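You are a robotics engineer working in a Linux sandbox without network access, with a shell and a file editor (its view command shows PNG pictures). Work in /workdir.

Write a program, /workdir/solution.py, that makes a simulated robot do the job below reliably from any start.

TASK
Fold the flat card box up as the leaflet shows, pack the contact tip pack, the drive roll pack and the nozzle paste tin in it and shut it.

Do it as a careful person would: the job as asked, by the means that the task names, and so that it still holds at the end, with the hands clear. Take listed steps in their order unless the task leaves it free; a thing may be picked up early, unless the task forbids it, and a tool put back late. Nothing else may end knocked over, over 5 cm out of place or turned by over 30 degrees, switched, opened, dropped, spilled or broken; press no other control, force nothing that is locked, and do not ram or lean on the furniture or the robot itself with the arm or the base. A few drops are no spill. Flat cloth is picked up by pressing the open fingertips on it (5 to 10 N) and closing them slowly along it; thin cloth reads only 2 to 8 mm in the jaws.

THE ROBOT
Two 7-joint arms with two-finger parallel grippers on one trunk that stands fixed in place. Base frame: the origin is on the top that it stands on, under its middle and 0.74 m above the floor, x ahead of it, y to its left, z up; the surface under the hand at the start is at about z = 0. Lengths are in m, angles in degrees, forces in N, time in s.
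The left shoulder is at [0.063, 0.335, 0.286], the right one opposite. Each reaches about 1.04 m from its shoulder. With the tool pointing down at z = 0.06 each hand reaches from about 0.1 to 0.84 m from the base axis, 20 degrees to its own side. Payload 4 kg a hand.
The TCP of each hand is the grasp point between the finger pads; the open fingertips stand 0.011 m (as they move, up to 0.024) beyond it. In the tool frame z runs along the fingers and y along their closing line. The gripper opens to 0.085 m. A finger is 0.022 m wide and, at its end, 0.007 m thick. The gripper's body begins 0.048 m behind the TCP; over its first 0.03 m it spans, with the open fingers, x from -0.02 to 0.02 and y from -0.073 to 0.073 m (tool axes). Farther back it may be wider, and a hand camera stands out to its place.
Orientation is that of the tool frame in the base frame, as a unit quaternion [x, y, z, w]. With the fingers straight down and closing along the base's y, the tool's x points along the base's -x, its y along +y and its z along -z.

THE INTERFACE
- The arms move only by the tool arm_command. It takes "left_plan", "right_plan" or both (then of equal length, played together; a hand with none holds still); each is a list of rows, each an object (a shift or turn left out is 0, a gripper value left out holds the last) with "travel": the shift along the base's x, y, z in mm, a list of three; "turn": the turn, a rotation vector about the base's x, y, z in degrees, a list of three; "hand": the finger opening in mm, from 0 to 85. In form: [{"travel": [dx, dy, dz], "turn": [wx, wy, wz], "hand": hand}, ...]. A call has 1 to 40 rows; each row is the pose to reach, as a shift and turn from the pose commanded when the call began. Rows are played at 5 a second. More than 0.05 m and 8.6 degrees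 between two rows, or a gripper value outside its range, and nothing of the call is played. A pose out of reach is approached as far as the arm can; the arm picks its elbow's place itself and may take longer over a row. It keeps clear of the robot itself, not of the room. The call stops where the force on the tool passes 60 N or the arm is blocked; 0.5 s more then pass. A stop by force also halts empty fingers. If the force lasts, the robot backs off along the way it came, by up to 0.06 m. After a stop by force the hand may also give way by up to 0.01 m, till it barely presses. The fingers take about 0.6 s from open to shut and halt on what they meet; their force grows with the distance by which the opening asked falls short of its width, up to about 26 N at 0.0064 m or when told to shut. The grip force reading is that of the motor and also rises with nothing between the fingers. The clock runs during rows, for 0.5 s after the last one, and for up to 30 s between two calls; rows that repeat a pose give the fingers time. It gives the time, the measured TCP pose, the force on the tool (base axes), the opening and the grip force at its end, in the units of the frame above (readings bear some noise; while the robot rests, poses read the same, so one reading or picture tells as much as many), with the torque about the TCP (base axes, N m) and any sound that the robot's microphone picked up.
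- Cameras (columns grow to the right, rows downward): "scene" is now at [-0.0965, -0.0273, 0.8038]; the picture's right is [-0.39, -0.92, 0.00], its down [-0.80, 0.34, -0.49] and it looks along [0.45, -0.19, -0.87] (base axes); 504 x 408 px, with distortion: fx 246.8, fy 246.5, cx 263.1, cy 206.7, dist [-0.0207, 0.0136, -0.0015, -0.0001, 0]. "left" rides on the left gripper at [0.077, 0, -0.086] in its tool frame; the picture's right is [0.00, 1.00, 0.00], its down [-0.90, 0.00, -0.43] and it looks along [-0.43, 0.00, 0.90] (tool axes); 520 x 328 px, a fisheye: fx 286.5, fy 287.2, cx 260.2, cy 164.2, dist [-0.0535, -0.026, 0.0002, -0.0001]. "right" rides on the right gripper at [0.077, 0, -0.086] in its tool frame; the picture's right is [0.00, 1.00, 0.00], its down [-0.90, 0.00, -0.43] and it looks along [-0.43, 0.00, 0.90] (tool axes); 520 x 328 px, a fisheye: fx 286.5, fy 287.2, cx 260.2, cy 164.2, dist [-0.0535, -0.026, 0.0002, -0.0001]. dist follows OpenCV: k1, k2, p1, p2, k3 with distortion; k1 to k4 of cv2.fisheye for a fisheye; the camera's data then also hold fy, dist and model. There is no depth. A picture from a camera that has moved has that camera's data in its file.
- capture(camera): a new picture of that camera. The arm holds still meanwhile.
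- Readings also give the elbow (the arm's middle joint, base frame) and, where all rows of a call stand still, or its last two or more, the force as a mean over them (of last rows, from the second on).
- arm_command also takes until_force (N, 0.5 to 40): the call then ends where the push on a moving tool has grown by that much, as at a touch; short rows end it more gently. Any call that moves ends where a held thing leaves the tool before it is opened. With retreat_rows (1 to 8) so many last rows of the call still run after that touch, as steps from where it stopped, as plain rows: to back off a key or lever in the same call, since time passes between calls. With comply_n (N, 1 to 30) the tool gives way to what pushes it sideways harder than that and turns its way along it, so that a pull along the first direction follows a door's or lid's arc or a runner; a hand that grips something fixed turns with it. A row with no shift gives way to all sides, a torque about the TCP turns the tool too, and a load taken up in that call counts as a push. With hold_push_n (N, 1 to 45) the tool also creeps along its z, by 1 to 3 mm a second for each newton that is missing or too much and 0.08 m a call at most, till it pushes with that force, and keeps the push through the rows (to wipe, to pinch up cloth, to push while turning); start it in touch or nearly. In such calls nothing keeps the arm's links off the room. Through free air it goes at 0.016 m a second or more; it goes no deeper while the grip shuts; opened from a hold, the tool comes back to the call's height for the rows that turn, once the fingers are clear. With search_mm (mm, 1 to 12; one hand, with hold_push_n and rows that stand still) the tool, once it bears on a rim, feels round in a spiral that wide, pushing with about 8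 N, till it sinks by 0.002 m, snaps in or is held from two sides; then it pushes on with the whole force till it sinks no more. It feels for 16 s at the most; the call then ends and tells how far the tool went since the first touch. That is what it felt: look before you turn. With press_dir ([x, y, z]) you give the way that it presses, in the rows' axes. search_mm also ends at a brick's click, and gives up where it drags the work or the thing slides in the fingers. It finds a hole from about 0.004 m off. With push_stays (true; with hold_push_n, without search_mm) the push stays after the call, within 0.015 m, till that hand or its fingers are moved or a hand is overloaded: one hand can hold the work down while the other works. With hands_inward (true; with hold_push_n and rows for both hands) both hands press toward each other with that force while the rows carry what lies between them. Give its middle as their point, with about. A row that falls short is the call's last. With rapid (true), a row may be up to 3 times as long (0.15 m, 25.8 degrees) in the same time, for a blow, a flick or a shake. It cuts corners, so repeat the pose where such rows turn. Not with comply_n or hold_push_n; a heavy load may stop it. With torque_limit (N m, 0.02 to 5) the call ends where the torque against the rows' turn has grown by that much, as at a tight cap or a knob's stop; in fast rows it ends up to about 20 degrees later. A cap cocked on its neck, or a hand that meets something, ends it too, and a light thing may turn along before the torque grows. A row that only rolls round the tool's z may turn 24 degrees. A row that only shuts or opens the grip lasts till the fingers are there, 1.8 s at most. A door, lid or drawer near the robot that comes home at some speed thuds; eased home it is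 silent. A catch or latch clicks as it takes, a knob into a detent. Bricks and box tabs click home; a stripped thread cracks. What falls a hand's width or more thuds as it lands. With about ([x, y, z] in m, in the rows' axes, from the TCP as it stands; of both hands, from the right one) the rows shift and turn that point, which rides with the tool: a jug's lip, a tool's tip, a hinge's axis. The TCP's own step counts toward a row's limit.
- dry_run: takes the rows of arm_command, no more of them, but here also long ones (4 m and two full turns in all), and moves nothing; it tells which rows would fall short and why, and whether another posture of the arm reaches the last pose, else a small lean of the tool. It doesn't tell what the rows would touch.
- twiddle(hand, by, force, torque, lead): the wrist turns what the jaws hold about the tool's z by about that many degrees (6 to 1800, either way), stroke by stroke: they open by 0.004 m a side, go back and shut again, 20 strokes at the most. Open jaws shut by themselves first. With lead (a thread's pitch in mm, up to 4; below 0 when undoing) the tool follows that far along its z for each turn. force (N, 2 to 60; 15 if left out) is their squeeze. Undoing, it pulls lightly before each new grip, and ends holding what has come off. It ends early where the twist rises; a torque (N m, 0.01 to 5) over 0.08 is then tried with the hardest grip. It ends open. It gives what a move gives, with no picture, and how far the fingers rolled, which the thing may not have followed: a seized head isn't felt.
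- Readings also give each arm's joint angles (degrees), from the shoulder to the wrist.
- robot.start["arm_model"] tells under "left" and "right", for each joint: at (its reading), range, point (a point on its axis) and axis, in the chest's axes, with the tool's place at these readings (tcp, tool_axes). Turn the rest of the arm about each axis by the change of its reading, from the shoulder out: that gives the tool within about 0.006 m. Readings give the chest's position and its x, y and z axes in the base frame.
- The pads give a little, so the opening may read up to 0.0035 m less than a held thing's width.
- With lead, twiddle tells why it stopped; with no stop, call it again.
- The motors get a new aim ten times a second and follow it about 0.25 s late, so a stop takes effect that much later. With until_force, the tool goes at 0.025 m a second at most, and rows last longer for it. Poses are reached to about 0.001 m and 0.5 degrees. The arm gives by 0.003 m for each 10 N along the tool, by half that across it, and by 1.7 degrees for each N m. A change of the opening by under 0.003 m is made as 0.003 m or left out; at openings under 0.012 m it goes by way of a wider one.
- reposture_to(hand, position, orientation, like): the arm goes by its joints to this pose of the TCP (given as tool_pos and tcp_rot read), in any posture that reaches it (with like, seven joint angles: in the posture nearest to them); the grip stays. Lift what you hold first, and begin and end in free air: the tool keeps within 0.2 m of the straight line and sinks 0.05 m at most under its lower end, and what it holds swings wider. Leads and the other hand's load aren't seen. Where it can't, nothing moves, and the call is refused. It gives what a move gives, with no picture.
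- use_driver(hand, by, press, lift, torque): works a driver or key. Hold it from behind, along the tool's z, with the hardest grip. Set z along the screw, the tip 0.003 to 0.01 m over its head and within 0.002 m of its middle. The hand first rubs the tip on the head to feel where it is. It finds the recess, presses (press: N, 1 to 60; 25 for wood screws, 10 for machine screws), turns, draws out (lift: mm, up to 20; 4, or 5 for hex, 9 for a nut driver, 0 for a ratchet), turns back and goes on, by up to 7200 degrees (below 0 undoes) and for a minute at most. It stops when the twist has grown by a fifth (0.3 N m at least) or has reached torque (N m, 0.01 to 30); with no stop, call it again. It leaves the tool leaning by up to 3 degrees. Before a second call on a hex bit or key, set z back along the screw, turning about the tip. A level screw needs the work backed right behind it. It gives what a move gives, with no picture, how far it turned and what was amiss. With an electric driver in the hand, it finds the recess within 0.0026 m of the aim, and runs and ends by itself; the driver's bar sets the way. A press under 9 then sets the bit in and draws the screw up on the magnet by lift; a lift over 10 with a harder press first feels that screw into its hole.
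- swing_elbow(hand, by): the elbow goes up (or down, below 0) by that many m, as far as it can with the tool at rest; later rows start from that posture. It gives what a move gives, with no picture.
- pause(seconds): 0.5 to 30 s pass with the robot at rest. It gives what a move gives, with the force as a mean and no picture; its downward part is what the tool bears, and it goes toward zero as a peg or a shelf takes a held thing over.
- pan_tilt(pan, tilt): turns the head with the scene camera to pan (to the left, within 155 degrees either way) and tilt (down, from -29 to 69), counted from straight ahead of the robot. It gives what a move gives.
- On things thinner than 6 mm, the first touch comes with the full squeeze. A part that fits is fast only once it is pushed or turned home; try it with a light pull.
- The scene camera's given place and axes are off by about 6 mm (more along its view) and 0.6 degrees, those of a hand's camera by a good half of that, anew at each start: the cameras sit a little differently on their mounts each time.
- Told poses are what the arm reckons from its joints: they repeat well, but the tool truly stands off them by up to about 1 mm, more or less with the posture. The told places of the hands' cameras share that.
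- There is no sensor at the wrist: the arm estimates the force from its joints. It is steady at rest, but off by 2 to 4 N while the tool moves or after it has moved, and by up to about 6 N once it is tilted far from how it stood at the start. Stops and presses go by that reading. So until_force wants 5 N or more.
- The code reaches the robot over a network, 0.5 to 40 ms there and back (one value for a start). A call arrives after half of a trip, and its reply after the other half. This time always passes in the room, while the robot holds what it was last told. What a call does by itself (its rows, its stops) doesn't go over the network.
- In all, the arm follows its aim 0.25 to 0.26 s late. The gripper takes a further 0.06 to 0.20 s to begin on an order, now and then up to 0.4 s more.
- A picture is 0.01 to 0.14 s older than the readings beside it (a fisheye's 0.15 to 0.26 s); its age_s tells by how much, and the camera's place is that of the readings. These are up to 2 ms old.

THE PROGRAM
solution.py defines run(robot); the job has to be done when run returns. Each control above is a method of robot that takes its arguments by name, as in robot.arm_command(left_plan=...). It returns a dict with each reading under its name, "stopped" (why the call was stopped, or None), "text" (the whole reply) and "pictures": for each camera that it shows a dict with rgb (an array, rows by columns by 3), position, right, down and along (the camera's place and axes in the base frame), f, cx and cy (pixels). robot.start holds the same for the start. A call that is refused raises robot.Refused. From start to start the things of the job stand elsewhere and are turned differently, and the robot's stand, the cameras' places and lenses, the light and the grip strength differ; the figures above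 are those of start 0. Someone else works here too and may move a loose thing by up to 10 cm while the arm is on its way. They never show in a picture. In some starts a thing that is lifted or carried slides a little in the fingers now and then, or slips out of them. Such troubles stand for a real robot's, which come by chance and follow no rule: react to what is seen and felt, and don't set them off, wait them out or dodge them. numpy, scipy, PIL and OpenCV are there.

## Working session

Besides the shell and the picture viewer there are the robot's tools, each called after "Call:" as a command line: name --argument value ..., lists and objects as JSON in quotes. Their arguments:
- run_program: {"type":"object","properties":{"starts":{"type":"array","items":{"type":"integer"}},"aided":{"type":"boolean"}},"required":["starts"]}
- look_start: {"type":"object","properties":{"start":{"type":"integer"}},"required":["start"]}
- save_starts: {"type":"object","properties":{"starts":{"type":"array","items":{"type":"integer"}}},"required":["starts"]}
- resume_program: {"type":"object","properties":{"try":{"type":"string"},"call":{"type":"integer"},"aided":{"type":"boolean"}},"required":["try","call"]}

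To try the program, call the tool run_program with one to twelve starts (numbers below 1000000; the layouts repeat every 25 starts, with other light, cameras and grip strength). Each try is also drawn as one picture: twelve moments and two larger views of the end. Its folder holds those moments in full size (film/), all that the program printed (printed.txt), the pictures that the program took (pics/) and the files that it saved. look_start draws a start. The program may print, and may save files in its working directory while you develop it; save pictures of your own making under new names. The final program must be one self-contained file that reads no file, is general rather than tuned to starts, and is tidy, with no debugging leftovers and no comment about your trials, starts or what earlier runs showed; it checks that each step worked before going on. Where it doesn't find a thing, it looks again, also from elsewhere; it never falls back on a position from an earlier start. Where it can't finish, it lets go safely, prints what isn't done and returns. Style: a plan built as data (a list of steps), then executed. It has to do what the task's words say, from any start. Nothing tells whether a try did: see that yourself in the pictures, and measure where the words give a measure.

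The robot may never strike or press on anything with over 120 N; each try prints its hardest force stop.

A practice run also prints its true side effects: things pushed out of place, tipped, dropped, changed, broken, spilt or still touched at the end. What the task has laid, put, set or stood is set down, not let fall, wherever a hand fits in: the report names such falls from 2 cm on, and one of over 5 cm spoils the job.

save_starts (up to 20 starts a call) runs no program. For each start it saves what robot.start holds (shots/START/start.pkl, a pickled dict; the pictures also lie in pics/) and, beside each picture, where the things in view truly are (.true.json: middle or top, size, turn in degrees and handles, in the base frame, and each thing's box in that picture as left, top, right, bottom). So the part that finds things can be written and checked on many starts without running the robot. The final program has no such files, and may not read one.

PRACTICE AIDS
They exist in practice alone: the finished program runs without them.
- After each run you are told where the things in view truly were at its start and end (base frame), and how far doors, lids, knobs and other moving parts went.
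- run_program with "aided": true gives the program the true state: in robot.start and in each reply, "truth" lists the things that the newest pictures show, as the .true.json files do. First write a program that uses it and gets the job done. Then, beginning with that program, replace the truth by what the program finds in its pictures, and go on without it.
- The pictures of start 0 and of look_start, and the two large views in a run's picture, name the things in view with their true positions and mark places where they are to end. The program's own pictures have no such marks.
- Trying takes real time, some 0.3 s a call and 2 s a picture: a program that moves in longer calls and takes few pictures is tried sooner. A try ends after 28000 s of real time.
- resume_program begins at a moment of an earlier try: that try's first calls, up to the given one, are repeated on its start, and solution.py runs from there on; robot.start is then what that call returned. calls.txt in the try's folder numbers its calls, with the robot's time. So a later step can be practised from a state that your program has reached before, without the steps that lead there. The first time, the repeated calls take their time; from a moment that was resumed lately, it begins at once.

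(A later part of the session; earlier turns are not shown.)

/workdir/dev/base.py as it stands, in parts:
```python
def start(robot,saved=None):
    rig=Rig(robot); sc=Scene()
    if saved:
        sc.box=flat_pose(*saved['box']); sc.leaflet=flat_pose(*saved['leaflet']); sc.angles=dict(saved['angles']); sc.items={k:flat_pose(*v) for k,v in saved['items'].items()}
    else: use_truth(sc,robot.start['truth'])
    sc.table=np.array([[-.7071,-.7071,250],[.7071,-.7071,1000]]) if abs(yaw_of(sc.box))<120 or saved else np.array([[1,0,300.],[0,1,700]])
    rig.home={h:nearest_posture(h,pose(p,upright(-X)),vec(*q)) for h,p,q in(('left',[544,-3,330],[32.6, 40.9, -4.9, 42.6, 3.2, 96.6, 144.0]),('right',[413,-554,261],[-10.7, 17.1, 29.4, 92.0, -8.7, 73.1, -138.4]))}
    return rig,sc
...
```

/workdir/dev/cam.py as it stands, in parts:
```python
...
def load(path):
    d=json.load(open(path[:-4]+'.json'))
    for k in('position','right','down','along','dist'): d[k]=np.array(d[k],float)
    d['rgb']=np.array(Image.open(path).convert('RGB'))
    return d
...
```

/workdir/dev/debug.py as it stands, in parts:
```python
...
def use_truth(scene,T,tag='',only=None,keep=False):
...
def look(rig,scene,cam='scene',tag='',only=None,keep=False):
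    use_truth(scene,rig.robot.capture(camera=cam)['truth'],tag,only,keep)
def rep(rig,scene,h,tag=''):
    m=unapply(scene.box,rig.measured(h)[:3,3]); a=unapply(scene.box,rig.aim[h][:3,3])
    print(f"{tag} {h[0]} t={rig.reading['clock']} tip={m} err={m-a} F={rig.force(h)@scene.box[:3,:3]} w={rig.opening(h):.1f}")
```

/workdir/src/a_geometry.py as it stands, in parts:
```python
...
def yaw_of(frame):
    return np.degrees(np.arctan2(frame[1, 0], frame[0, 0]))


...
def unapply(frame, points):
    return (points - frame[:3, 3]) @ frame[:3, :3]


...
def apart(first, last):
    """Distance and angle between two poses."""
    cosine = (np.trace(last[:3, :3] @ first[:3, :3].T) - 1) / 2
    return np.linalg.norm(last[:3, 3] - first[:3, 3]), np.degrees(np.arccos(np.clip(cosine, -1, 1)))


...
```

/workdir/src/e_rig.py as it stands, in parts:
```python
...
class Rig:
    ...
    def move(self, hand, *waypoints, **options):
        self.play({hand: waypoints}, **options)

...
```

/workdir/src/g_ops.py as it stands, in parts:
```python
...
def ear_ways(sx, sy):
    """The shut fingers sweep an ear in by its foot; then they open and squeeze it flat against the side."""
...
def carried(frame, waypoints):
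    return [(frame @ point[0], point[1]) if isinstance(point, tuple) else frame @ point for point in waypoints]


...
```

```bash
cd /workdir; cat src/b_arm.py src/d_plan.py src/e_rig.py; cat dev/mk.sh dev/mock.py dev/cam.py dev/sheet.py
```

```text
# ---------------------------------------------------------------- the arms

SHOULDER = {"left": vec(60, 330, 285.8), "right": vec(60, -330, 285.8)}
JOINT_SIGN = {"left": vec(-1, 1, 1, 1, 1, 1, 1), "right": vec(1, 1, -1, 1, -1, 1, -1)}
JOINT_LOW = vec(-175, -126, -175, 2, -175, -117, -175)
JOINT_HIGH = vec(175, 126, 175, 145, 175, 117, 175)
UPPER_ARM, FOREARM, WRIST_TO_TIP, TCP_TO_TIP = 420.8, 314.3, 333.5, 24.0
SWIVELS = vec(0, -15, 15, -30, 30, -50, 50)
ARM_RADIUS = 50

# Balls that cover the hand: x, y, distance behind the tip, radius, share of the opening added to y.
HAND_BALLS = np.array(
    [(0, side * y, back, radius, side * share) for side in (-1, 1) for y, back, radius, share in
     ((3.5, 10, 10, .5), (4, 29, 12, .5), (12, 52, 18, .5), (40, 84, 24, .13), (32, 108, 26, .15))]
    + [(0, 0, 85, 24, 0), (0, 0, 135, 41, 0), (-38, 0, 127, 24, 0), (78, 0, 124, 25, 0), (57, -24, 178, 30, 0),
       (57, 24, 178, 30, 0), (0, 0, 185, 47, 0), (0, 0, 235, 48, 0), (0, 0, 285, 50, 0), (0, 0, 333, 54, 0)])
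BALL_RADII = np.r_[HAND_BALLS[:, 3], np.full(9, ARM_RADIUS)]


def tip_retreat(opening):
    """How far the fingertips draw back along the hand as they open."""
    return 57.15 * (0.9947 - np.sqrt(1 - (opening / 114.3 - 0.103) ** 2))


def spin_matrix(angle, i, j):
    result = np.zeros(np.shape(angle) + (3, 3))
    result[..., 3 - i - j, 3 - i - j] = 1
    result[..., i, i] = result[..., j, j] = np.cos(angle)
    result[..., j, i] = np.sin(angle)
    result[..., i, j] = -np.sin(angle)
    return result


def swing(first, second):
    """Rotation about z by one angle and then about y by another, in radians."""
    return spin_matrix(first, 0, 1) @ spin_matrix(second, 2, 0)


def forward(hand, joints):
    """Hand poses and elbows for joint angles."""
    q = np.moveaxis(np.radians(joints * JOINT_SIGN[hand]), -1, 0)
    upper = swing(q[0], q[1])
    fore = upper @ swing(q[2], q[3])
    tool = fore @ swing(q[4], q[5]) @ spin_matrix(q[6], 0, 1) * vec(-1, -1, 1)
    elbow = SHOULDER[hand] + UPPER_ARM * upper[..., 2]
    poses = np.zeros(tool.shape[:-2] + (4, 4))
    poses[..., :3, :3], poses[..., 3, 3] = tool, 1
    poses[..., :3, 3] = elbow + FOREARM * fore[..., 2] + WRIST_TO_TIP * tool[..., 2]
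    return poses, elbow


def inverse(hand, poses, swivels=SWIVELS):
    """Joint angles [..., swivel, wrist flip, 7], elbows [..., swivel, 3] and the reach to spare."""
    reach = poses[..., None, :3, 3] - WRIST_TO_TIP * poses[..., None, :3, 2] - SHOULDER[hand]
    length = np.linalg.norm(reach, axis=-1, keepdims=True)
    line, span = reach / length, np.clip(length, 120, UPPER_ARM + FOREARM - 0.5)
    along = (UPPER_ARM ** 2 - FOREARM ** 2 + span ** 2) / (2 * span)
    up = unit(Z - line * line[..., 2:])
    cosine, sine = cos_sin(swivels[:, None])
    upper = along * line + np.sqrt(UPPER_ARM ** 2 - along ** 2) * (cosine * up + sine * np.cross(line, up))
    ahead = np.where((upper[..., :2] * line[..., :2]).sum(-1) < 0, -1, 1)
    q1 = np.arctan2(ahead * upper[..., 1], ahead * upper[..., 0])
    q2 = ahead * np.arccos(np.clip(upper[..., 2] / UPPER_ARM, -1, 1))
    frame = swing(q1, q2)
    fore = np.einsum("...ji,...j->...i", frame, unit(span * line - upper))
    q3, q4 = np.arctan2(fore[..., 1], fore[..., 0]), np.arccos(np.clip(fore[..., 2], -1, 1))
    rest = np.swapaxes(frame @ swing(q3, q4), -1, -2) @ (poses[..., None, :3, :3] * vec(-1, -1, 1))
    joints = [np.stack([q1, q2, q3, q4, np.arctan2(flip * rest[..., 1, 2], flip * rest[..., 0, 2]),
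                        flip * np.arccos(np.clip(rest[..., 2, 2], -1, 1)),
                        np.arctan2(flip * rest[..., 2, 1], -flip * rest[..., 2, 0])], -1) for flip in (1, -1)]
    return (np.degrees(np.stack(joints, -2)) * JOINT_SIGN[hand], SHOULDER[hand] + upper,
            UPPER_ARM + FOREARM - length[..., 0, 0])


def nearest_posture(hand, target, joints):
    options = inverse(hand, target, np.arange(-120, 121, 2.))[0].reshape(-1, 7)
    return options[np.argmin(((options - joints) ** 2).sum(-1))]


def hand_balls(poses, opening):
    local = np.stack(np.broadcast_arrays(
        HAND_BALLS[:, 0], HAND_BALLS[:, 1] + HAND_BALLS[:, 4] * np.asarray(opening)[..., None], -HAND_BALLS[:, 2]), -1)
    return local @ np.swapaxes(poses[..., :3, :3], -1, -2) + poses[..., None, :3, 3]


def arm_balls(hand, poses, elbow):
    wrist = poses[..., :3, 3] - WRIST_TO_TIP * poses[..., :3, 2]
    return np.stack([elbow + share * (wrist - elbow) for share in (.8, .6, .4, .2, 0)]
                    + [elbow + share * (SHOULDER[hand] - elbow) for share in (.17, .34, .5, .67)], -2)


def body_balls(hand, joints, opening):
    poses, elbow = forward(hand, joints)
    return np.concatenate([hand_balls(poses, opening), arm_balls(hand, poses, elbow)], -2)


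def body_gap(first, second):
    """Clearance between each of some bodies [n, balls, 3] and each of some others [m, balls, 3]."""
    a, b = first.reshape(-1, 3), second.reshape(-1, 3)
    gaps = np.sqrt(np.maximum((a * a).sum(1)[:, None] + (b * b).sum(1) - 2 * a @ b.T, 0))
    gaps = gaps.reshape(first.shape[:2] + second.shape[:2]) - BALL_RADII
    return (gaps.min(3) - BALL_RADII[:, None]).min(1)


# ---------------------------------------------------------------- choosing postures and routes

@dataclass
class Way:
    """One way for a hand to do something: the poses that it passes, in the frame of the thing."""
    poses: np.ndarray
    opening: float = 0
    cost: float = 0
    detail: dict = field(default_factory=dict)
    hand: str = None
    joints: np.ndarray = None
    merit: float = -9


def rate(hand, ways, frame, scene):
    """Those of the ways that the hand can take, best first, each with its posture and merit."""
    poses = frame @ np.array([way.poses for way in ways])
    opening = np.array([way.opening for way in ways], float)[:, None]
    span = np.linalg.norm(poses[..., :3, 3] - WRIST_TO_TIP * poses[..., :3, 2] - SHOULDER[hand], axis=-1)
    kept = np.flatnonzero((span.min(1) > 255) & (span.max(1) < 722))
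    if not len(kept):
        return []
    room = (scene.distance(hand_balls(poses[kept], opening[kept])) - HAND_BALLS[:, 3]).min((1, 2))
    kept, room = kept[room > 6], room[room > 6]
    if not len(kept):
        return []
    joints, elbow, spare = inverse(hand, poses[kept])
    for k in range(1, joints.shape[1]):
        flipped = np.abs(joints[:, k, :, 0, 4] - joints[:, k - 1, :, 0, 4]) > 90
        joints[:, k] = np.where(flipped[..., None, None], joints[:, k, :, ::-1], joints[:, k])
    margin = (np.minimum(joints - JOINT_LOW, JOINT_HIGH - joints) * vec(1, 1, 1, 3, 1, 1, 1)).min((1, 4))
    jump = np.abs(np.diff(joints[..., :5], axis=1, prepend=joints[:, :1, ..., :5])).max((1, 4))
    jump = np.maximum(jump, np.abs(np.diff(joints[..., 6], axis=1, prepend=joints[:, :1, ..., 6])).max(1) - 90)
    arm_room = (scene.distance(arm_balls(hand, poses[kept][:, :, None], elbow)) - ARM_RADIUS).min((1, 3))
    slack = np.minimum(np.minimum(margin / 25, (75 - jump) / 30), arm_room[..., None] / 40)
    slack = np.minimum(slack, np.minimum(np.minimum(room / 22, spare.min(1) / 45), 1)[:, None, None])
    twist = np.abs(joints[..., 4]).max(1)
    merit = np.where(slack > 0.28, slack - np.abs(SWIVELS)[:, None] / 250 - twist / 900, -9).reshape(len(kept), -1)
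    joints = joints.reshape(joints.shape[:2] + (-1, 7))
    rated = [replace(ways[index], hand=hand, joints=joints[k, :, merit[k].argmax()], merit=merit[k].max() - ways[index].cost)
             for k, index in enumerate(kept) if merit[k].max() > -9]
    return sorted(rated, key=lambda way: -way.merit)


def best_single(ways, frame, scene):
    rated = [way for hand in HANDS for way in rate(hand, ways, frame, scene)[:1]]
    return max(rated, key=lambda way: way.merit, default=None)


def best_pair(works, holds, frame, scene):
    """The best working way and holding way that leave room for each other, and their merit."""
    best = (None, None, -9)
    for hand in HANDS:
        workers = rate(hand, works, frame, scene)[:16]
        holders = rate(OTHER[hand], holds, frame, scene) if workers else []
        if not holders:
            continue
        held = body_balls(OTHER[hand], np.array([way.joints[-1] for way in holders]), 0)
        hold_merit = np.array([way.merit for way in holders])
        for work in workers:
            if work.merit <= best[2]:
                break
            gap = body_gap(body_balls(hand, work.joints, work.opening), held).min(0)
            merit = np.minimum(np.minimum(work.merit, hold_merit + 0.1), gap / 30) + 0.05 * (hold_merit - 1)
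            merit[gap < 9] = -9
            if merit.max() > best[2]:
                best = (work, holders[merit.argmax()], merit.max())
    return best


@dataclass
class Job:
    """A piece of work on the box: its ways, the holds that go with it and the shapes that the box takes."""
    works: list
    holds: list
    states: list

    def __post_init__(self):
        self.card = np.unique(np.vstack([card_points(angles, 20) for angles in self.states]).round(1), axis=0)

    def choose(self, box, scene):
        if scene.distance(apply(box, self.card), card=True).min() < 5:
            return None, None, -9
        if self.holds:
            return best_pair(self.works, self.holds, box, scene)
        work = best_single(self.works, box, scene)
        return work, None, work.merit if work else -9


GOOD, FAIR = 0.45, 0.1
FOOTING = np.array([(-55, -50, 0), (55, -50, 0), (-55, 50, 0), (55, 50, 0), (0, 100, 0)], float)


def placed(frames, points):
    return points @ np.swapaxes(frames[:, :3, :3], 1, 2) + frames[:, None, :3, 3]


def find_slide(goal, grips, scene):
    """The best way to slide the box straight to the goal by one of the grips, if there is one."""
    distance, angle = apart(scene.box, goal)
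    frames = np.array([between(scene.box, goal, share) for share in np.linspace(0, 1, int(distance / 15 + angle / 4) + 2)])
    room = scene.distance(placed(frames, card_points(scene.angles)), card=True).min(1)
    inset = scene.inset(placed(frames, FOOTING)).min(1)
    if room.min() < min(room[0] - 1, 8) or inset.min() < min(inset[0] - 1, 10):
        return None
    keys = [between(scene.box, goal, share) for share in np.linspace(0, 1, int(angle / 30) + 3)]
    ways = [replace(grip, poses=np.array([keys[0] @ grip.poses[0]] + [key @ grip.poses[1] for key in keys]
                                         + [keys[-1] @ grip.poses[0]]), detail={**grip.detail, "grip": grip.poses[1]})
            for grip in grips]
    return best_single(ways, np.eye(4), scene)


def find_station(jobs, grips, scene, budget=260):
    """A place within one slide where the first of the jobs, and as many of the next as may be, can be done."""
    steps = np.array(list(product(np.arange(-300, 301, 25), np.arange(-300, 301, 25), np.arange(-60, 61, 10))), float)
    effort = np.hypot(steps[:, 0], steps[:, 1]) + 2.5 * np.abs(steps[:, 2])
    frames = np.array([pose(scene.box[:3, 3] + vec(x, y, 0), turn(Z, yaw) @ scene.box[:3, :3]) for x, y, yaw in steps[np.argsort(effort)]])
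    frames = frames[scene.inset(placed(frames, FOOTING)).min(1) > 15]
    for points in (jobs[0].card[::9], jobs[0].card):
        frames = frames[scene.distance(placed(frames, points), card=True).min(1) > 12]
    best, best_worth, tried = None, 0, 0
    for frame in frames[np.unique(np.linspace(0, 1, budget) ** 1.5 * (len(frames) - 1)).astype(int)] if len(frames) else []:
        worth = 0
        for job in jobs:
            merit = job.choose(frame, scene)[2]
            if merit < (GOOD if worth else FAIR):
                break
            worth += min(merit + 0.3, 1)
        slide = find_slide(frame, grips, scene) if worth > best_worth + 0.05 else None
        if slide and slide.merit > FAIR:
            best, best_worth = (frame, slide), worth
            if worth > 0.9 * len(jobs):
                break
    return best


class Router:
    """Finds joint-space routes for one arm through free air."""

    def __init__(self, hand, scene, opening, other_body):
        self.hand, self.scene, self.opening, self.other_body = hand, scene, opening, other_body

    def room(self, joints):
        balls = body_balls(self.hand, joints, self.opening)
        gaps = np.minimum(self.scene.distance(balls), balls[..., 2])
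        if self.scene.box is not None:
            gaps = np.minimum(gaps, self.scene.box_distance(balls))
        return np.minimum((gaps - BALL_RADII).min(-1), body_gap(balls, self.other_body[None])[:, 0])

    def clear(self, route):
        """Whether the route has ample room, or at least as much as its ends while it is near them."""
        samples = np.vstack([np.linspace(a, b, int(np.abs(b - a).max() / 2.5) + 2) for a, b in zip(route, route[1:])])
        room = self.room(samples)
        wanted = np.min([least + 0.8 * np.abs(samples - end).max(-1) for end, least in self.ends], 0)
        return bool((room >= np.minimum(wanted, 30)).all())

    def lifted(self, joints, rng):
        target = forward(self.hand, joints)[0]
        shift = rng.normal(0, 1, 3) * vec(50, 50, 0) + rng.uniform(30, 330) * Z
        target = shifted(target, shift) @ pose(np.zeros(3), turn(rng.normal(size=3), rng.uniform(0, 25)))
        return nearest_posture(self.hand, target, joints)

    def route(self, start, goal):
        self.ends = list(zip((start, goal), self.room(np.array([start, goal])) - 3))
        if body_gap(body_balls(self.hand, goal[None], self.opening), self.other_body[None]).min() < 5:
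            return None
        if self.clear([start, goal]):
            return [start, goal]
        rng = np.random.default_rng(0)
        trees = ([[start]], [[goal]])
        found = []
        for attempt in range(500):
            mine, theirs = trees[attempt % 2], trees[1 - attempt % 2]
            branch = mine[rng.integers(len(mine)) if attempt > 60 else 0]
            blend = rng.uniform(0, 0.7) * (rng.random() < 0.6)
            via = self.lifted(branch[-1] + blend * (theirs[0][0] - branch[-1]), rng)
            if (via < JOINT_LOW + 6).any() or (via > JOINT_HIGH - 6).any() or not self.clear([branch[-1], via]):
                continue
            mine.append(branch + [via])
            for rest in sorted(theirs, key=lambda other: np.abs(other[-1] - via).max())[:3] + theirs[:1]:
                if self.clear([via, rest[-1]]):
                    found.append((mine[-1] + rest[::-1])[::1 - 2 * (attempt % 2)])
            if found and attempt > 24:
                return min(found, key=lambda route: np.linalg.norm(np.diff(route, axis=0), axis=1).sum())
        return None

    def strides(self, route):
        """The route in strides so short that the tool keeps near the straight line of each."""
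        stops = []
        for a, b in zip(route, route[1:]):
            tips = forward(self.hand, np.linspace(a, b, 9))[0][:, :3, 3]
            bow = rod_distance(tips, tips[0], tips[-1] + 1e-3, 0).max()
            if bow > 90 or tips[:, 2].min() < tips[[0, -1], 2].min() - 25 or np.abs(b - a).max() > 120:
                stops += self.strides([a, (a + b) / 2, b])
            else:
                stops.append(b)
        return stops


# ---------------------------------------------------------------- driving the robot

class Rig:
    """The robot in this program's units, with the poses last commanded."""

    def __init__(self, robot):
        self.robot, self.reading = robot, robot.start
        self.aim = {hand: self.measured(hand) for hand in HANDS}
        self.home = {hand: self.posture(hand) for hand in HANDS}

    def measured(self, hand):
        axes = Rotation.from_quat(self.reading[hand + "_tcp_rot"]).as_matrix()
        return pose(1000 * np.array(self.reading[hand + "_tool_pos"]) + TCP_TO_TIP * axes[:, 2], axes)

    def force(self, hand):
        return np.array(self.reading[hand + "_contact_force"])

    def opening(self, hand):
        return 1000 * self.reading[hand + "_gripper_width"]

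    def posture(self, hand):
        return nearest_posture(hand, self.aim[hand], np.array(self.reading[hand + "_joint angles"]))

    def body(self, hand):
        return body_balls(hand, self.posture(hand), self.opening(hand))

    def take(self, reply, hands, may_stop=False):
        self.reading = reply
        log_reply(reply)
        if reply["stopped"] or "out of reach" in reply["text"]:
            self.aim.update({hand: self.measured(hand) for hand in hands})
            if not may_stop:
                raise Trouble(f"the arm stopped: {reply['stopped'] or 'out of reach'}")

    def rows(self, hand, waypoints, step):
        """Poses and openings, one for each row; a waypoint is a pose or a pose with an opening."""
        rows, last = [], self.aim[hand]
        for waypoint in waypoints:
            target, opening = waypoint if isinstance(waypoint, tuple) else (waypoint, None)
            distance, angle = apart(last, target)
            count = max(1, int(np.ceil(max(distance / step, angle / 8) - 1e-6)))
            rows += [(between(last, target, (k + 1) / count), opening) for k in range(count)]
            last = target
        return rows

    def play(self, plans, step=30, carrying=False, **options):
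        """Moves the hands together, each through its waypoints."""
        rows = {hand: self.rows(hand, waypoints, step) for hand, waypoints in plans.items()}
        first, count = 0, max(map(len, rows.values()))
        while first < count:
            arguments = {}
            for hand, all_rows in rows.items():
                begin, plan = self.aim[hand], []
                for k in range(first, min(first + 40, count)):
                    target, opening = all_rows[min(k, len(all_rows) - 1)]
                    spin = Rotation.from_matrix(target[:3, :3] @ begin[:3, :3].T).as_rotvec()
                    plan.append({"travel": ((target - begin) @ vec(0, 0, -TCP_TO_TIP, 1))[:3].tolist(),
                                 "turn": np.degrees(spin).tolist()})
                    if opening is not None:
                        plan[-1]["hand"] = float(opening)
                arguments[hand + "_plan"], self.aim[hand] = plan, target
            reply = self.robot.arm_command(**arguments, **options)
            let_go = re.search(r"row (\d+).*held thing left", reply["stopped"] or "")
            self.take(reply, plans, "until_force" in options or (let_go and not carrying))
            if let_go:
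                remaining = {hand: all_rows[min(first + int(let_go[1]) - 1, len(all_rows) - 1):] for hand, all_rows in rows.items()}
                return self.play(remaining, step + 1, **options)
            if reply["stopped"]:
                return
            first += 40

    def move(self, hand, *waypoints, **options):
        self.play({hand: waypoints}, **options)

    def nudge(self, hand, shift, **options):
        self.move(hand, shifted(self.aim[hand], shift), **options)

    def grip(self, hand, opening):
        self.move(hand, (self.aim[hand], opening))

    def wait(self, seconds):
        self.take(self.robot.pause(seconds=seconds), ())

    def bear(self, hand, direction, force):
        """Pushes on along the direction till the hand bears on something with that force."""
        for _ in range(5):
            felt = -self.force(hand) @ direction
            lag = (self.aim[hand] - self.measured(hand))[:3, 3] @ direction
            if felt > force - 2:
                return lag
            self.nudge(hand, direction * min((force - felt) / np.clip(felt / max(lag, .5), 1.2, 3.5), 7), step=4)
        raise Trouble("the hand found nothing to bear on")

    def travel(self, hand, goal, scene):
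        """Takes the arm to the posture through free air; False if there is no route."""
        router = Router(hand, scene, self.opening(hand), self.body(OTHER[hand]))
        start = self.posture(hand)
        if np.abs(goal - start).max() < 0.5:
            return True
        route = router.route(start, goal)
        if route is None:
            return False
        for joints in router.strides(route):
            target = forward(hand, joints)[0]
            reply = self.robot.reposture_to(
                hand=hand, position=(apply(target, -TCP_TO_TIP * Z) / 1000).tolist(),
                orientation=Rotation.from_matrix(target[:3, :3]).as_quat().tolist(), like=joints.tolist())
            self.aim[hand] = target
            self.take(reply, [hand])
            log_stride(self, hand, joints)
        return True


#!/bin/bash
cd /workdir; cat src/[a-e]_*.py src/g_*.py dev/debug.py dev/base.py dev/e.py > solution.py
"""Kinematic stand-in for the robot: catches crashes and unreachable rows."""
import sys, pickle, json, numpy as np, runpy, time
from scipy.spatial.transform import Rotation as Rot
G=runpy.run_path('/workdir/solution.py')
class Mock:
    class Refused(Exception): pass
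    def __init__(s,n):
        s.start=pickle.load(open(f'/workdir/shots/{n}/start.pkl','rb'))
        s.start['truth']=json.load(open(f'/workdir/shots/{n}/pics/000_scene.true.json'))['things']
        s.st={k:v for k,v in s.start.items()}; s.n=0; s.t=0; s.st['truth']=[]
    def reply(s):
        s.n+=1; o=dict(s.st); o.update(stopped=None,text='',clock=round(s.t,1)); return o
    def put(s,h,p,R,like=None):
        T=G['pose'](np.array(p)*1000+24*R[:,2],R)
        q=G['nearest_posture'](h,T,np.array(like if like is not None else s.st[h+'_joint angles']))
        m=np.minimum(q-G['JOINT_LOW'],G['JOINT_HIGH']-q).min()
        if m<2 or G['inverse'](h,T)[2]<2: print('REACH',s.n+1,h,np.round(p,3),round(m),file=sys.stderr)
        s.st[h+'_tool_pos']=list(p); s.st[h+'_tcp_rot']=Rot.from_matrix(R).as_quat().tolist(); s.st[h+'_joint angles']=q
    def arm_command(s,**k):
        for h in('left','right'):
            rows=k.get(h+'_plan')
            if not rows: continue
            p=np.array(s.st[h+'_tool_pos']); R=Rot.from_quat(s.st[h+'_tcp_rot']).as_matrix(); last=np.zeros(3)
            for i,r in enumerate(rows):
                t=np.array(r.get('travel',[0,0,0])); assert np.linalg.norm(t-last)<=50.01; last=t
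                assert 0<=r.get('hand',0)<=85
                if 'hand' in r: s.st[h+'_gripper_width']=r['hand']/1000
                if i%3==0 or i==len(rows)-1: s.put(h,p+t/1000,Rot.from_rotvec(np.radians(r.get('turn',[0,0,0]))).as_matrix()@R)
            s.t+=.5+.2*len(rows)
        return s.reply()
    def reposture_to(s,hand,position,orientation,like=None):
        s.t+=1+np.abs(np.array(like)-s.st[hand+'_joint angles']).max()/30
        s.put(hand,position,Rot.from_quat(orientation).as_matrix(),like); return s.reply()
    def pause(s,seconds): s.t+=seconds; return s.reply()
    def capture(s,camera): return s.reply()
    def pan_tilt(s,pan,tilt): return s.reply()
G['Rig'].bear=lambda s,h,d,f: s.nudge(h,d*5) or 5
m=Mock(int(sys.argv[1])); t=time.time()
G['run'](m)
print('mock ok',m.n,'calls',round(m.t),'s; cpu',round(time.time()-t))
import numpy as np, json, cv2
from PIL import Image
def load(path):
    d=json.load(open(path[:-4]+'.json'))
    for k in('position','right','down','along','dist'): d[k]=np.array(d[k],float)
    d['rgb']=np.array(Image.open(path).convert('RGB'))
    return d
def project(c,P):
    P=np.asarray(P,float)-c['position']
    x,y,z=P@c['right'],P@c['down'],P@c['along']
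    k=c['dist']
    if c['model']=='fisheye':
        r=np.hypot(x,y)+1e-12; t=np.arctan2(r,z); t2=t*t
        s=t*(1+t2*(k[0]+t2*(k[1]+t2*(k[2]+t2*k[3]))))/r
        u,v=x*s,y*s
        u=np.where(t<1.35,u,1e3)
    else:
        zz=np.maximum(z,1e-3); a,b=x/zz,y/zz; r2=a*a+b*b
        g=1+r2*(k[0]+r2*(k[1]+r2*k[4]))
        u=a*g+2*k[2]*a*b+k[3]*(r2+2*a*a); v=b*g+k[2]*(r2+2*b*b)+2*k[3]*a*b
    return np.stack([c['cx']+c['f']*u,c['cy']+c['fy']*v],-1)
def ortho(c,o,yaw,xr,yr,res,z):
    ex=np.array([np.cos(yaw),np.sin(yaw),0]); ey=np.array([-np.sin(yaw),np.cos(yaw),0])
    X,Y=np.meshgrid(np.arange(xr[0],xr[1],res),np.arange(yr[1],yr[0],-res))
    P=np.array([o[0],o[1],z])+X[...,None]*ex+Y[...,None]*ey
    uv=project(c,P).astype(np.float32)
    return cv2.remap(c['rgb'],uv[...,0],uv[...,1],cv2.INTER_CUBIC)
import sys,glob,numpy as np
from PIL import Image,ImageDraw
fs=[f for a in sys.argv[2:] for f in sorted(glob.glob(a))]; n=int(sys.argv[1])
ims=[Image.open(f).convert('RGB') for f in fs]; w=max(i.width for i in ims); h=max(i.height for i in ims)
S=Image.new('RGB',(w*n,h*((len(ims)+n-1)//n)))
for k,(i,f) in enumerate(zip(ims,fs)):
    ImageDraw.Draw(i).text((3,3),f.split('/')[-1],fill=(0,255,0)); S.paste(i,(w*(k%n),h*(k//n)))
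S.save('/workdir/pics/v.png'); print(S.size)
```

View /workdir/start0/pics/000_scene.png

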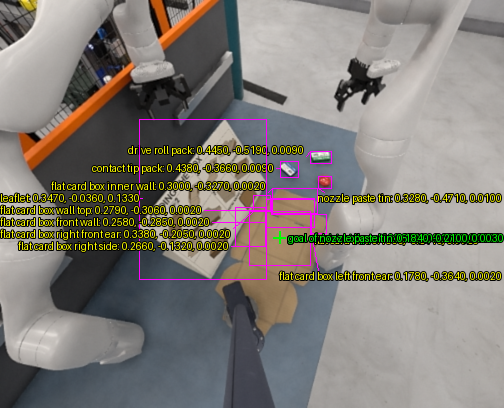

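```bash
cd /workdir; ls pics; ls runs/026_start12 runs/026_start12/pics | head -80; cat runs/026_start12/printed.txt
```

```text
blank.png
leaf.png
leaf0.png
ortho.png
sheet.png
top.png
v.png
runs/026_start12:
calls.txt
film
film.png
pics
printed.txt
solution.py

runs/026_start12/pics:
056_right.json
056_right.png
071_left.json
071_left.png
087_right.json
087_right.png
091_right.json
091_right.png
094_right.json
094_right.png
110_right.json
110_right.png
113_right.json
113_right.png
117_right.json
117_right.png
132_left.json
132_left.png
135_left.json
135_left.png
139_left.json
139_left.png
149_right.json
149_right.png
162_left.json
162_left.png
165_left.json
165_left.png
168_left.json
168_left.png
187_right.json
187_right.png
189_right.json
189_right.png
191_right.json
191_right.png
193_right.json
193_right.png
195_right.json
195_right.png
198_right.json
198_right.png
200_right.json
200_right.png
202_right.json
202_right.png
204_right.json
204_right.png
206_right.json
206_right.png
207_scene.json
207_scene.png
  look  Lside=82 Rside=80
slide left 0.92 [  7.8 -49.4   0. ] 10
  look slid Lside=82 Rside=80
pair 0.37 right [-110.5  131.3   13.4] [ 0.4  0.1 -0.9] hold [ 25.  -45.    5.3] [-0.1 -0.1 -1. ]
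  look  Lbear=95 Lside=84 MOVED [-3.  -0.9] 0 tilt 0
  look  Lbear=127 Lside=66 MOVED [-12.3 -14.8] 11 tilt 0
  look ear Lbear=73 Lside=66 MOVED [-12.3 -14.8] 11 tilt 0 Rside=79
pair 0.89 right [-110.5 -131.3   12. ] [ 0.3  0.  -1. ] hold [ 0.  45.   4.5] [-0.2  0.  -1. ]
  look  Lfear=88 Lside=77 MOVED [-2.7  1.6] 0 tilt 0
  look  Lfear=172 Lside=84 MOVED [-2.7  1.6] 0 tilt 0
  look ear Lbear=72 Lfear=93 Lside=82 MOVED [-3.7  1.8] 0 tilt 0 Rside=79
pair 0.91 left [110.5 131.3  12. ] [-0.3  0.  -1. ] hold [-50.    0.    5.3] [ 0.2 -0.  -1. ]
  look  MOVED [3.1 0.4] 0 tilt 0 Rbear=91 Rside=77
  look  MOVED [ -1.4 -21.2] -13 tilt 0 Rbear=108 Rside=78
  look ear Lbear=72 Lfear=93 Lside=82 MOVED [ -1.6 -22.1] -14 tilt 0 Rbear=58 Rside=66
slide right 0.92 [-0.9 25.   0. ] 10
  look slid Lbear=72 Lfear=93 Lside=82 MOVED [0.3 2. ] 0 tilt 0 Rbear=58 Rside=66
pair 0.8 left [ 110.5 -131.3   12. ] [-0.3  0.  -1. ] hold [-50.   45.    5.3] [ 0.1  0.1 -1. ]
  look  Rfear=88 Rside=77
  look  Rfear=172 Rside=83
  look ear Lbear=72 Lfear=93 Lside=82 Rbear=58 Rfear=92 Rside=80
SAVED {'box': [339.0, -366.0, 99.0], 'leaflet': [491.0, -63.0, -47.0], 'angles': {('side', 1): 80, ('side', -1): 82, ('ear', 1, 1): 58, ('ear', -1, 1): 72, ('ear', -1, -1): 93, ('ear', 1, -1): 90}, 'items': {'contact tip pack': [430.0, -714.0, -146.0], 'drive roll pack': [392.0, -583.0, -179.0], 'nozzle paste tin': [612.0, -626.0, -98.0]}}
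pair 0.79 right [ -15. -202.    3.] [ 0.2  0.  -1. ] hold [50.  45.   5.3] [-0.1  0.1 -1. ]
 r t=309.3 tip=[ -16.7 -181.4   40.4] err=[-1.7 -6.   2.8] F=[-0.7 -9.2  1.2] w=0.0
  look  Lfear=93 Lside=82 MOVED [-4.1 -0.4] -1 tilt 0 Rfear=92 Rside=80 front=9 inner=12 top=13
 r t=310.3 tip=[ -17.2 -171.8   42. ] err=[ -2.2 -10.2   7.7] F=[ -0.2 -14.3  10.7] w=0.0
  look  Lfear=93 Lside=82 MOVED [-4.   0.6] -1 tilt 0 Rfear=92 Rside=80 inner=25 top=24
 r t=312.5 tip=[ -15.2 -126.    68.3] err=[-0.2 -0.4  0. ] F=[ 0.1 -1.2  0.3] w=0.0
  look  Lfear=93 Lside=82 MOVED [-4.   0.6] -1 tilt 0 Rfear=92 Rside=80 inner=21 top=6
 r t=314.6 tip=[-15.2 -75.6  84.1] err=[-0.2 -0.  -0.2] F=[ 0.5 -2.9 -0.5] w=0.0
  look  Lfear=93 Lside=82 MOVED [-4.9  0.8] -1 tilt 0 Rfear=92 Rside=80 inner=21 top=6
 r t=317.6 tip=[-14.3 -71.1  55.7] err=[-0.2  0.5 -0.5] F=[ 0.4 -1.9  0.9] w=55.6
  look  Lfear=93 Lside=82 MOVED [-4.9  0.8] -1 tilt 0 Rfear=92 Rside=80 inner=21 top=6
 r t=318.8 tip=[-14.  -71.5  41.9] err=[ 0.2  0.1 -0.3] F=[-0.  -1.4  1. ] w=55.6
  look  Lfear=93 Lside=82 MOVED [-4.9  0.8] -1 tilt 0 Rfear=92 Rside=80 inner=21 top=7
 r t=320.8 tip=[-15.2 -62.1  29.3] err=[-0.4  0.5 -0.2] F=[-0.6 -0.5  1. ] w=35.7
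  look  Lfear=93 Lside=82 MOVED [-4.9  0.8] -1 tilt 0 Rfear=92 Rside=80 inner=21 top=7
 r t=322.0 tip=[-15.1 -73.1  25. ] err=[-0.  -0.5  0.5] F=[0.  0.1 0.1] w=17.6
  look  Lfear=93 Lside=82 MOVED [-4.9  0.8] -1 tilt 0 Rfear=92 Rside=80 inner=21 top=7
 r t=323.0 tip=[-15.3 -73.1  22.7] err=[-0.3  0.   0.4] F=[-0.4 -1.1  0.4] w=0.0
  look  Lfear=93 Lside=82 MOVED [-4.9  0.8] -1 tilt 0 Rfear=92 Rside=80 inner=21 top=7
 r t=325.1 tip=[-15.1 -72.5  87.3] err=[-0.2  0.6  0.4] F=[ 0.7 -1.7  0.4] w=30.0
  look  Lfear=93 Lside=82 MOVED [-4.9  0.8] -1 tilt 0 Rfear=92 Rside=80 inner=21 top=7
  look  Lbear=72 Lfear=93 Lside=82 MOVED [-4.9  0.8] -1 tilt 0 Rbear=58 Rfear=92 Rside=80 inner=21 top=7
```

View /workdir/pics/leaf.png

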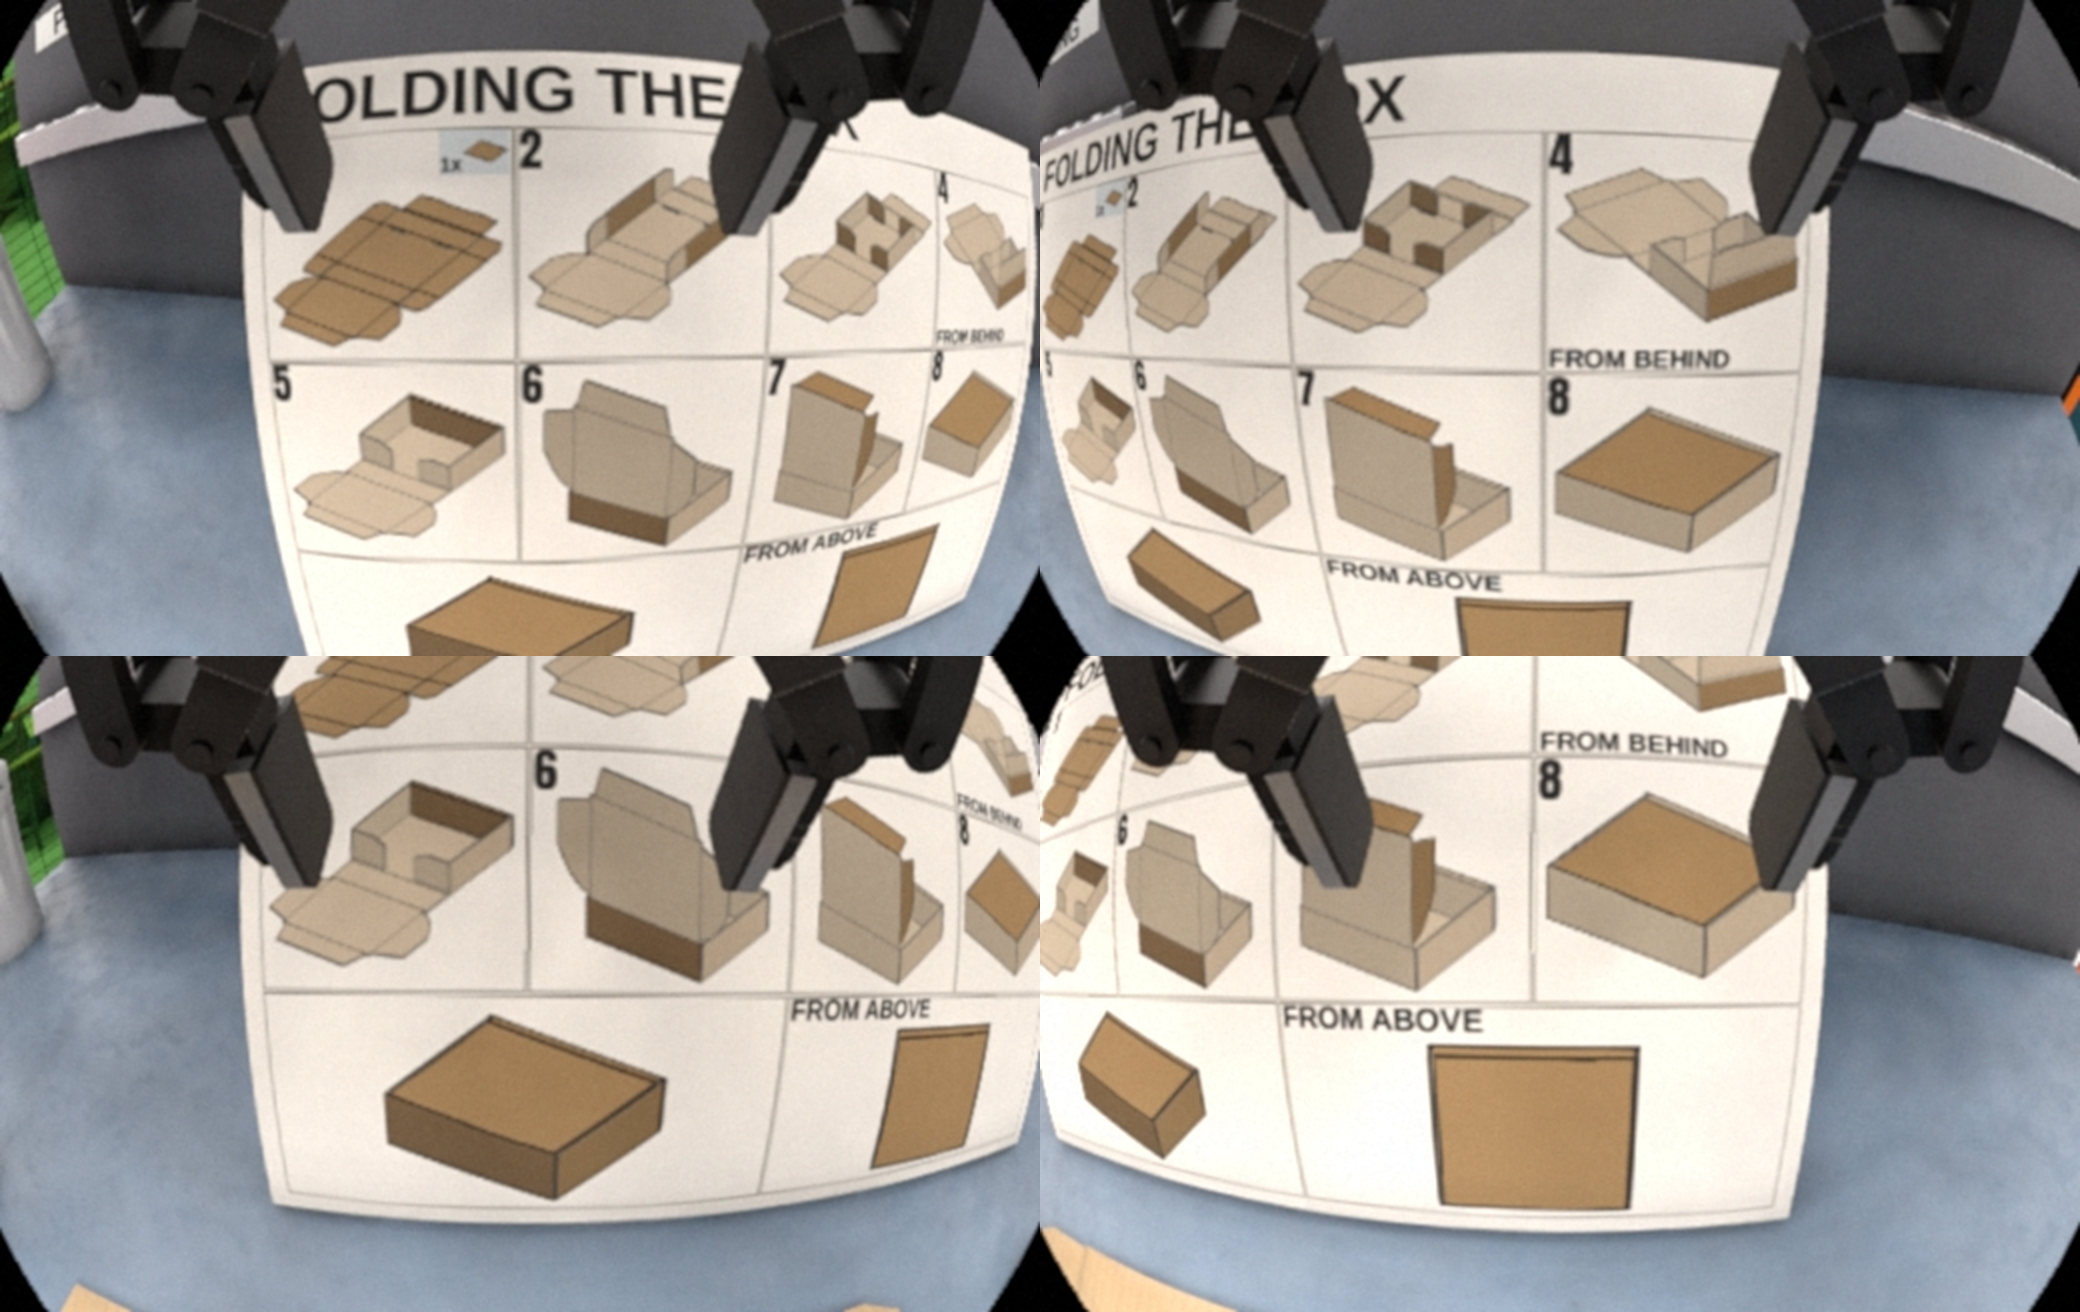

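```bash
cd /workdir; python3 dev/sheet.py 3 runs/026_start12/pics/{087,091,094,110,113,117,132,135,139}_*.png
```

```text
(1560, 984)
```

View /workdir/pics/v.png

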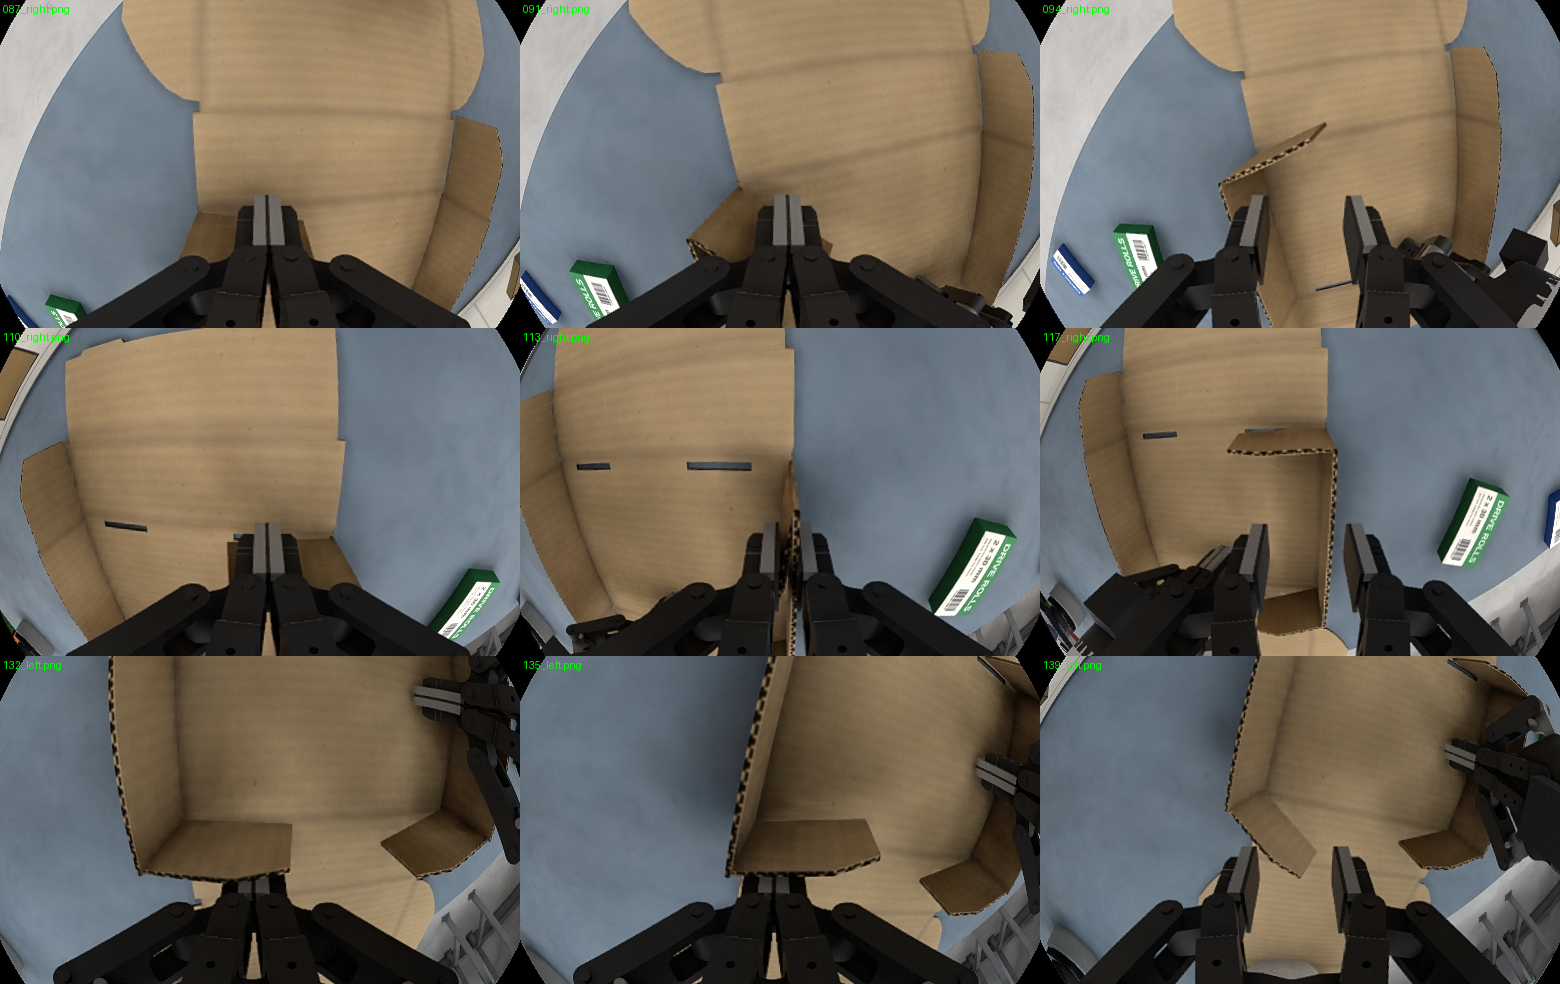

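```bash
cd /workdir; sed -n 118,142p runs/026_start12/calls.txt | cut -c1-260; python3 - <<'E'
import json
t=json.load(open('shots/12/pics/000_scene.true.json'))
for x in t['things'][:6]: print(x)
print([k for k in t if k!='things'])
E
```

```text
118 244.7 s capture
119 246.0 s arm_command
120 248.0 s reposture_to
121 249.5 s reposture_to
122 255.2 s reposture_to
123 261.7 s reposture_to
124 262.9 s arm_command
125 264.0 s arm_command
126 264.9 s arm_command
127 266.8 s arm_command
128 270.1 s arm_command
129 270.1 s capture
130 271.8 s arm_command
131 274.0 s arm_command
132 274.0 s capture
133 277.2 s arm_command
134 278.2 s pause
135 278.3 s capture
136 279.5 s arm_command
137 280.6 s arm_command
138 287.0 s reposture_to
139 293.6 s reposture_to
140 295.9 s reposture_to
141 297.9 s reposture_to
142 299.1 s arm_command
{'name': 'flat card box', 'centre': [0.281, -0.35, 0.002], 'size': [0.173, 0.153, 0.003], 'yaw': 39.0, 'tilt': 0, 'foot_top_z': [0.0, 0.003], 'box': [215, 224, 270, 266]}
{'name': 'contact tip pack', 'centre': [0.43, -0.714, 0.009], 'size': [0.062, 0.042, 0.018], 'yaw': -146.0, 'tilt': 0, 'foot_top_z': [0.0, 0.018]}
{'name': 'flat card box inside', 'top': [0.28, -0.348, 0.003], 'size': [0.146, 0.116], 'yaw': 39.0}
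{'name': 'drive roll pack', 'centre': [0.392, -0.583, 0.009], 'size': [0.075, 0.04, 0.018], 'yaw': -179.0, 'tilt': 0, 'foot_top_z': [0.0, 0.018], 'box': [258, 183, 277, 200]}
{'name': 'nozzle paste tin', 'centre': [0.612, -0.626, 0.01], 'size': [0.05, 0.05, 0.019], 'yaw': -98.0, 'tilt': 0, 'foot_top_z': [0.0, 0.019], 'box': [235, 156, 245, 166]}
{'name': 'leaflet', 'centre': [0.491, -0.063, 0.133], 'size': [0.42, 0.193, 0.265], 'yaw': -47.0, 'tilt': 0, 'foot_top_z': [0.0, 0.265], 'box': [41, 157, 183, 322]}
['time_s']
```

```bash
cd /workdir; cat > dev/e.py <<'E'
def run(robot):
    rig,sc=start(robot,S); use_truth(sc,robot.start['truth'])
    h='left'
    w=min(ear_ways(1,1),key=lambda w:sum(apart(sc.box@w.poses[3],rig.aim[h])))
    box=rig.aim[h]@np.linalg.inv(w.poses[3]); print(unapply(sc.box,box[:3,3]),yaw_of(box),yaw_of(sc.box))
    rep(rig,sc,'right'); rep(rig,sc,h)
    mv=w.detail['moves']
    rig.move(h,*carried(box,mv[2]),step=12); rep(rig,sc,h); look(rig,sc,h,keep=True,only=['Rb','Rs'])
    for p in mv[3][:5]:
        rig.move(h,*carried(box,[p]),step=12); rep(rig,sc,h); rep(rig,sc,'right'); look(rig,sc,h,keep=True,only=['Rb','Rs'])
E
bash dev/mk.sh
```

```text
(no output)
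```

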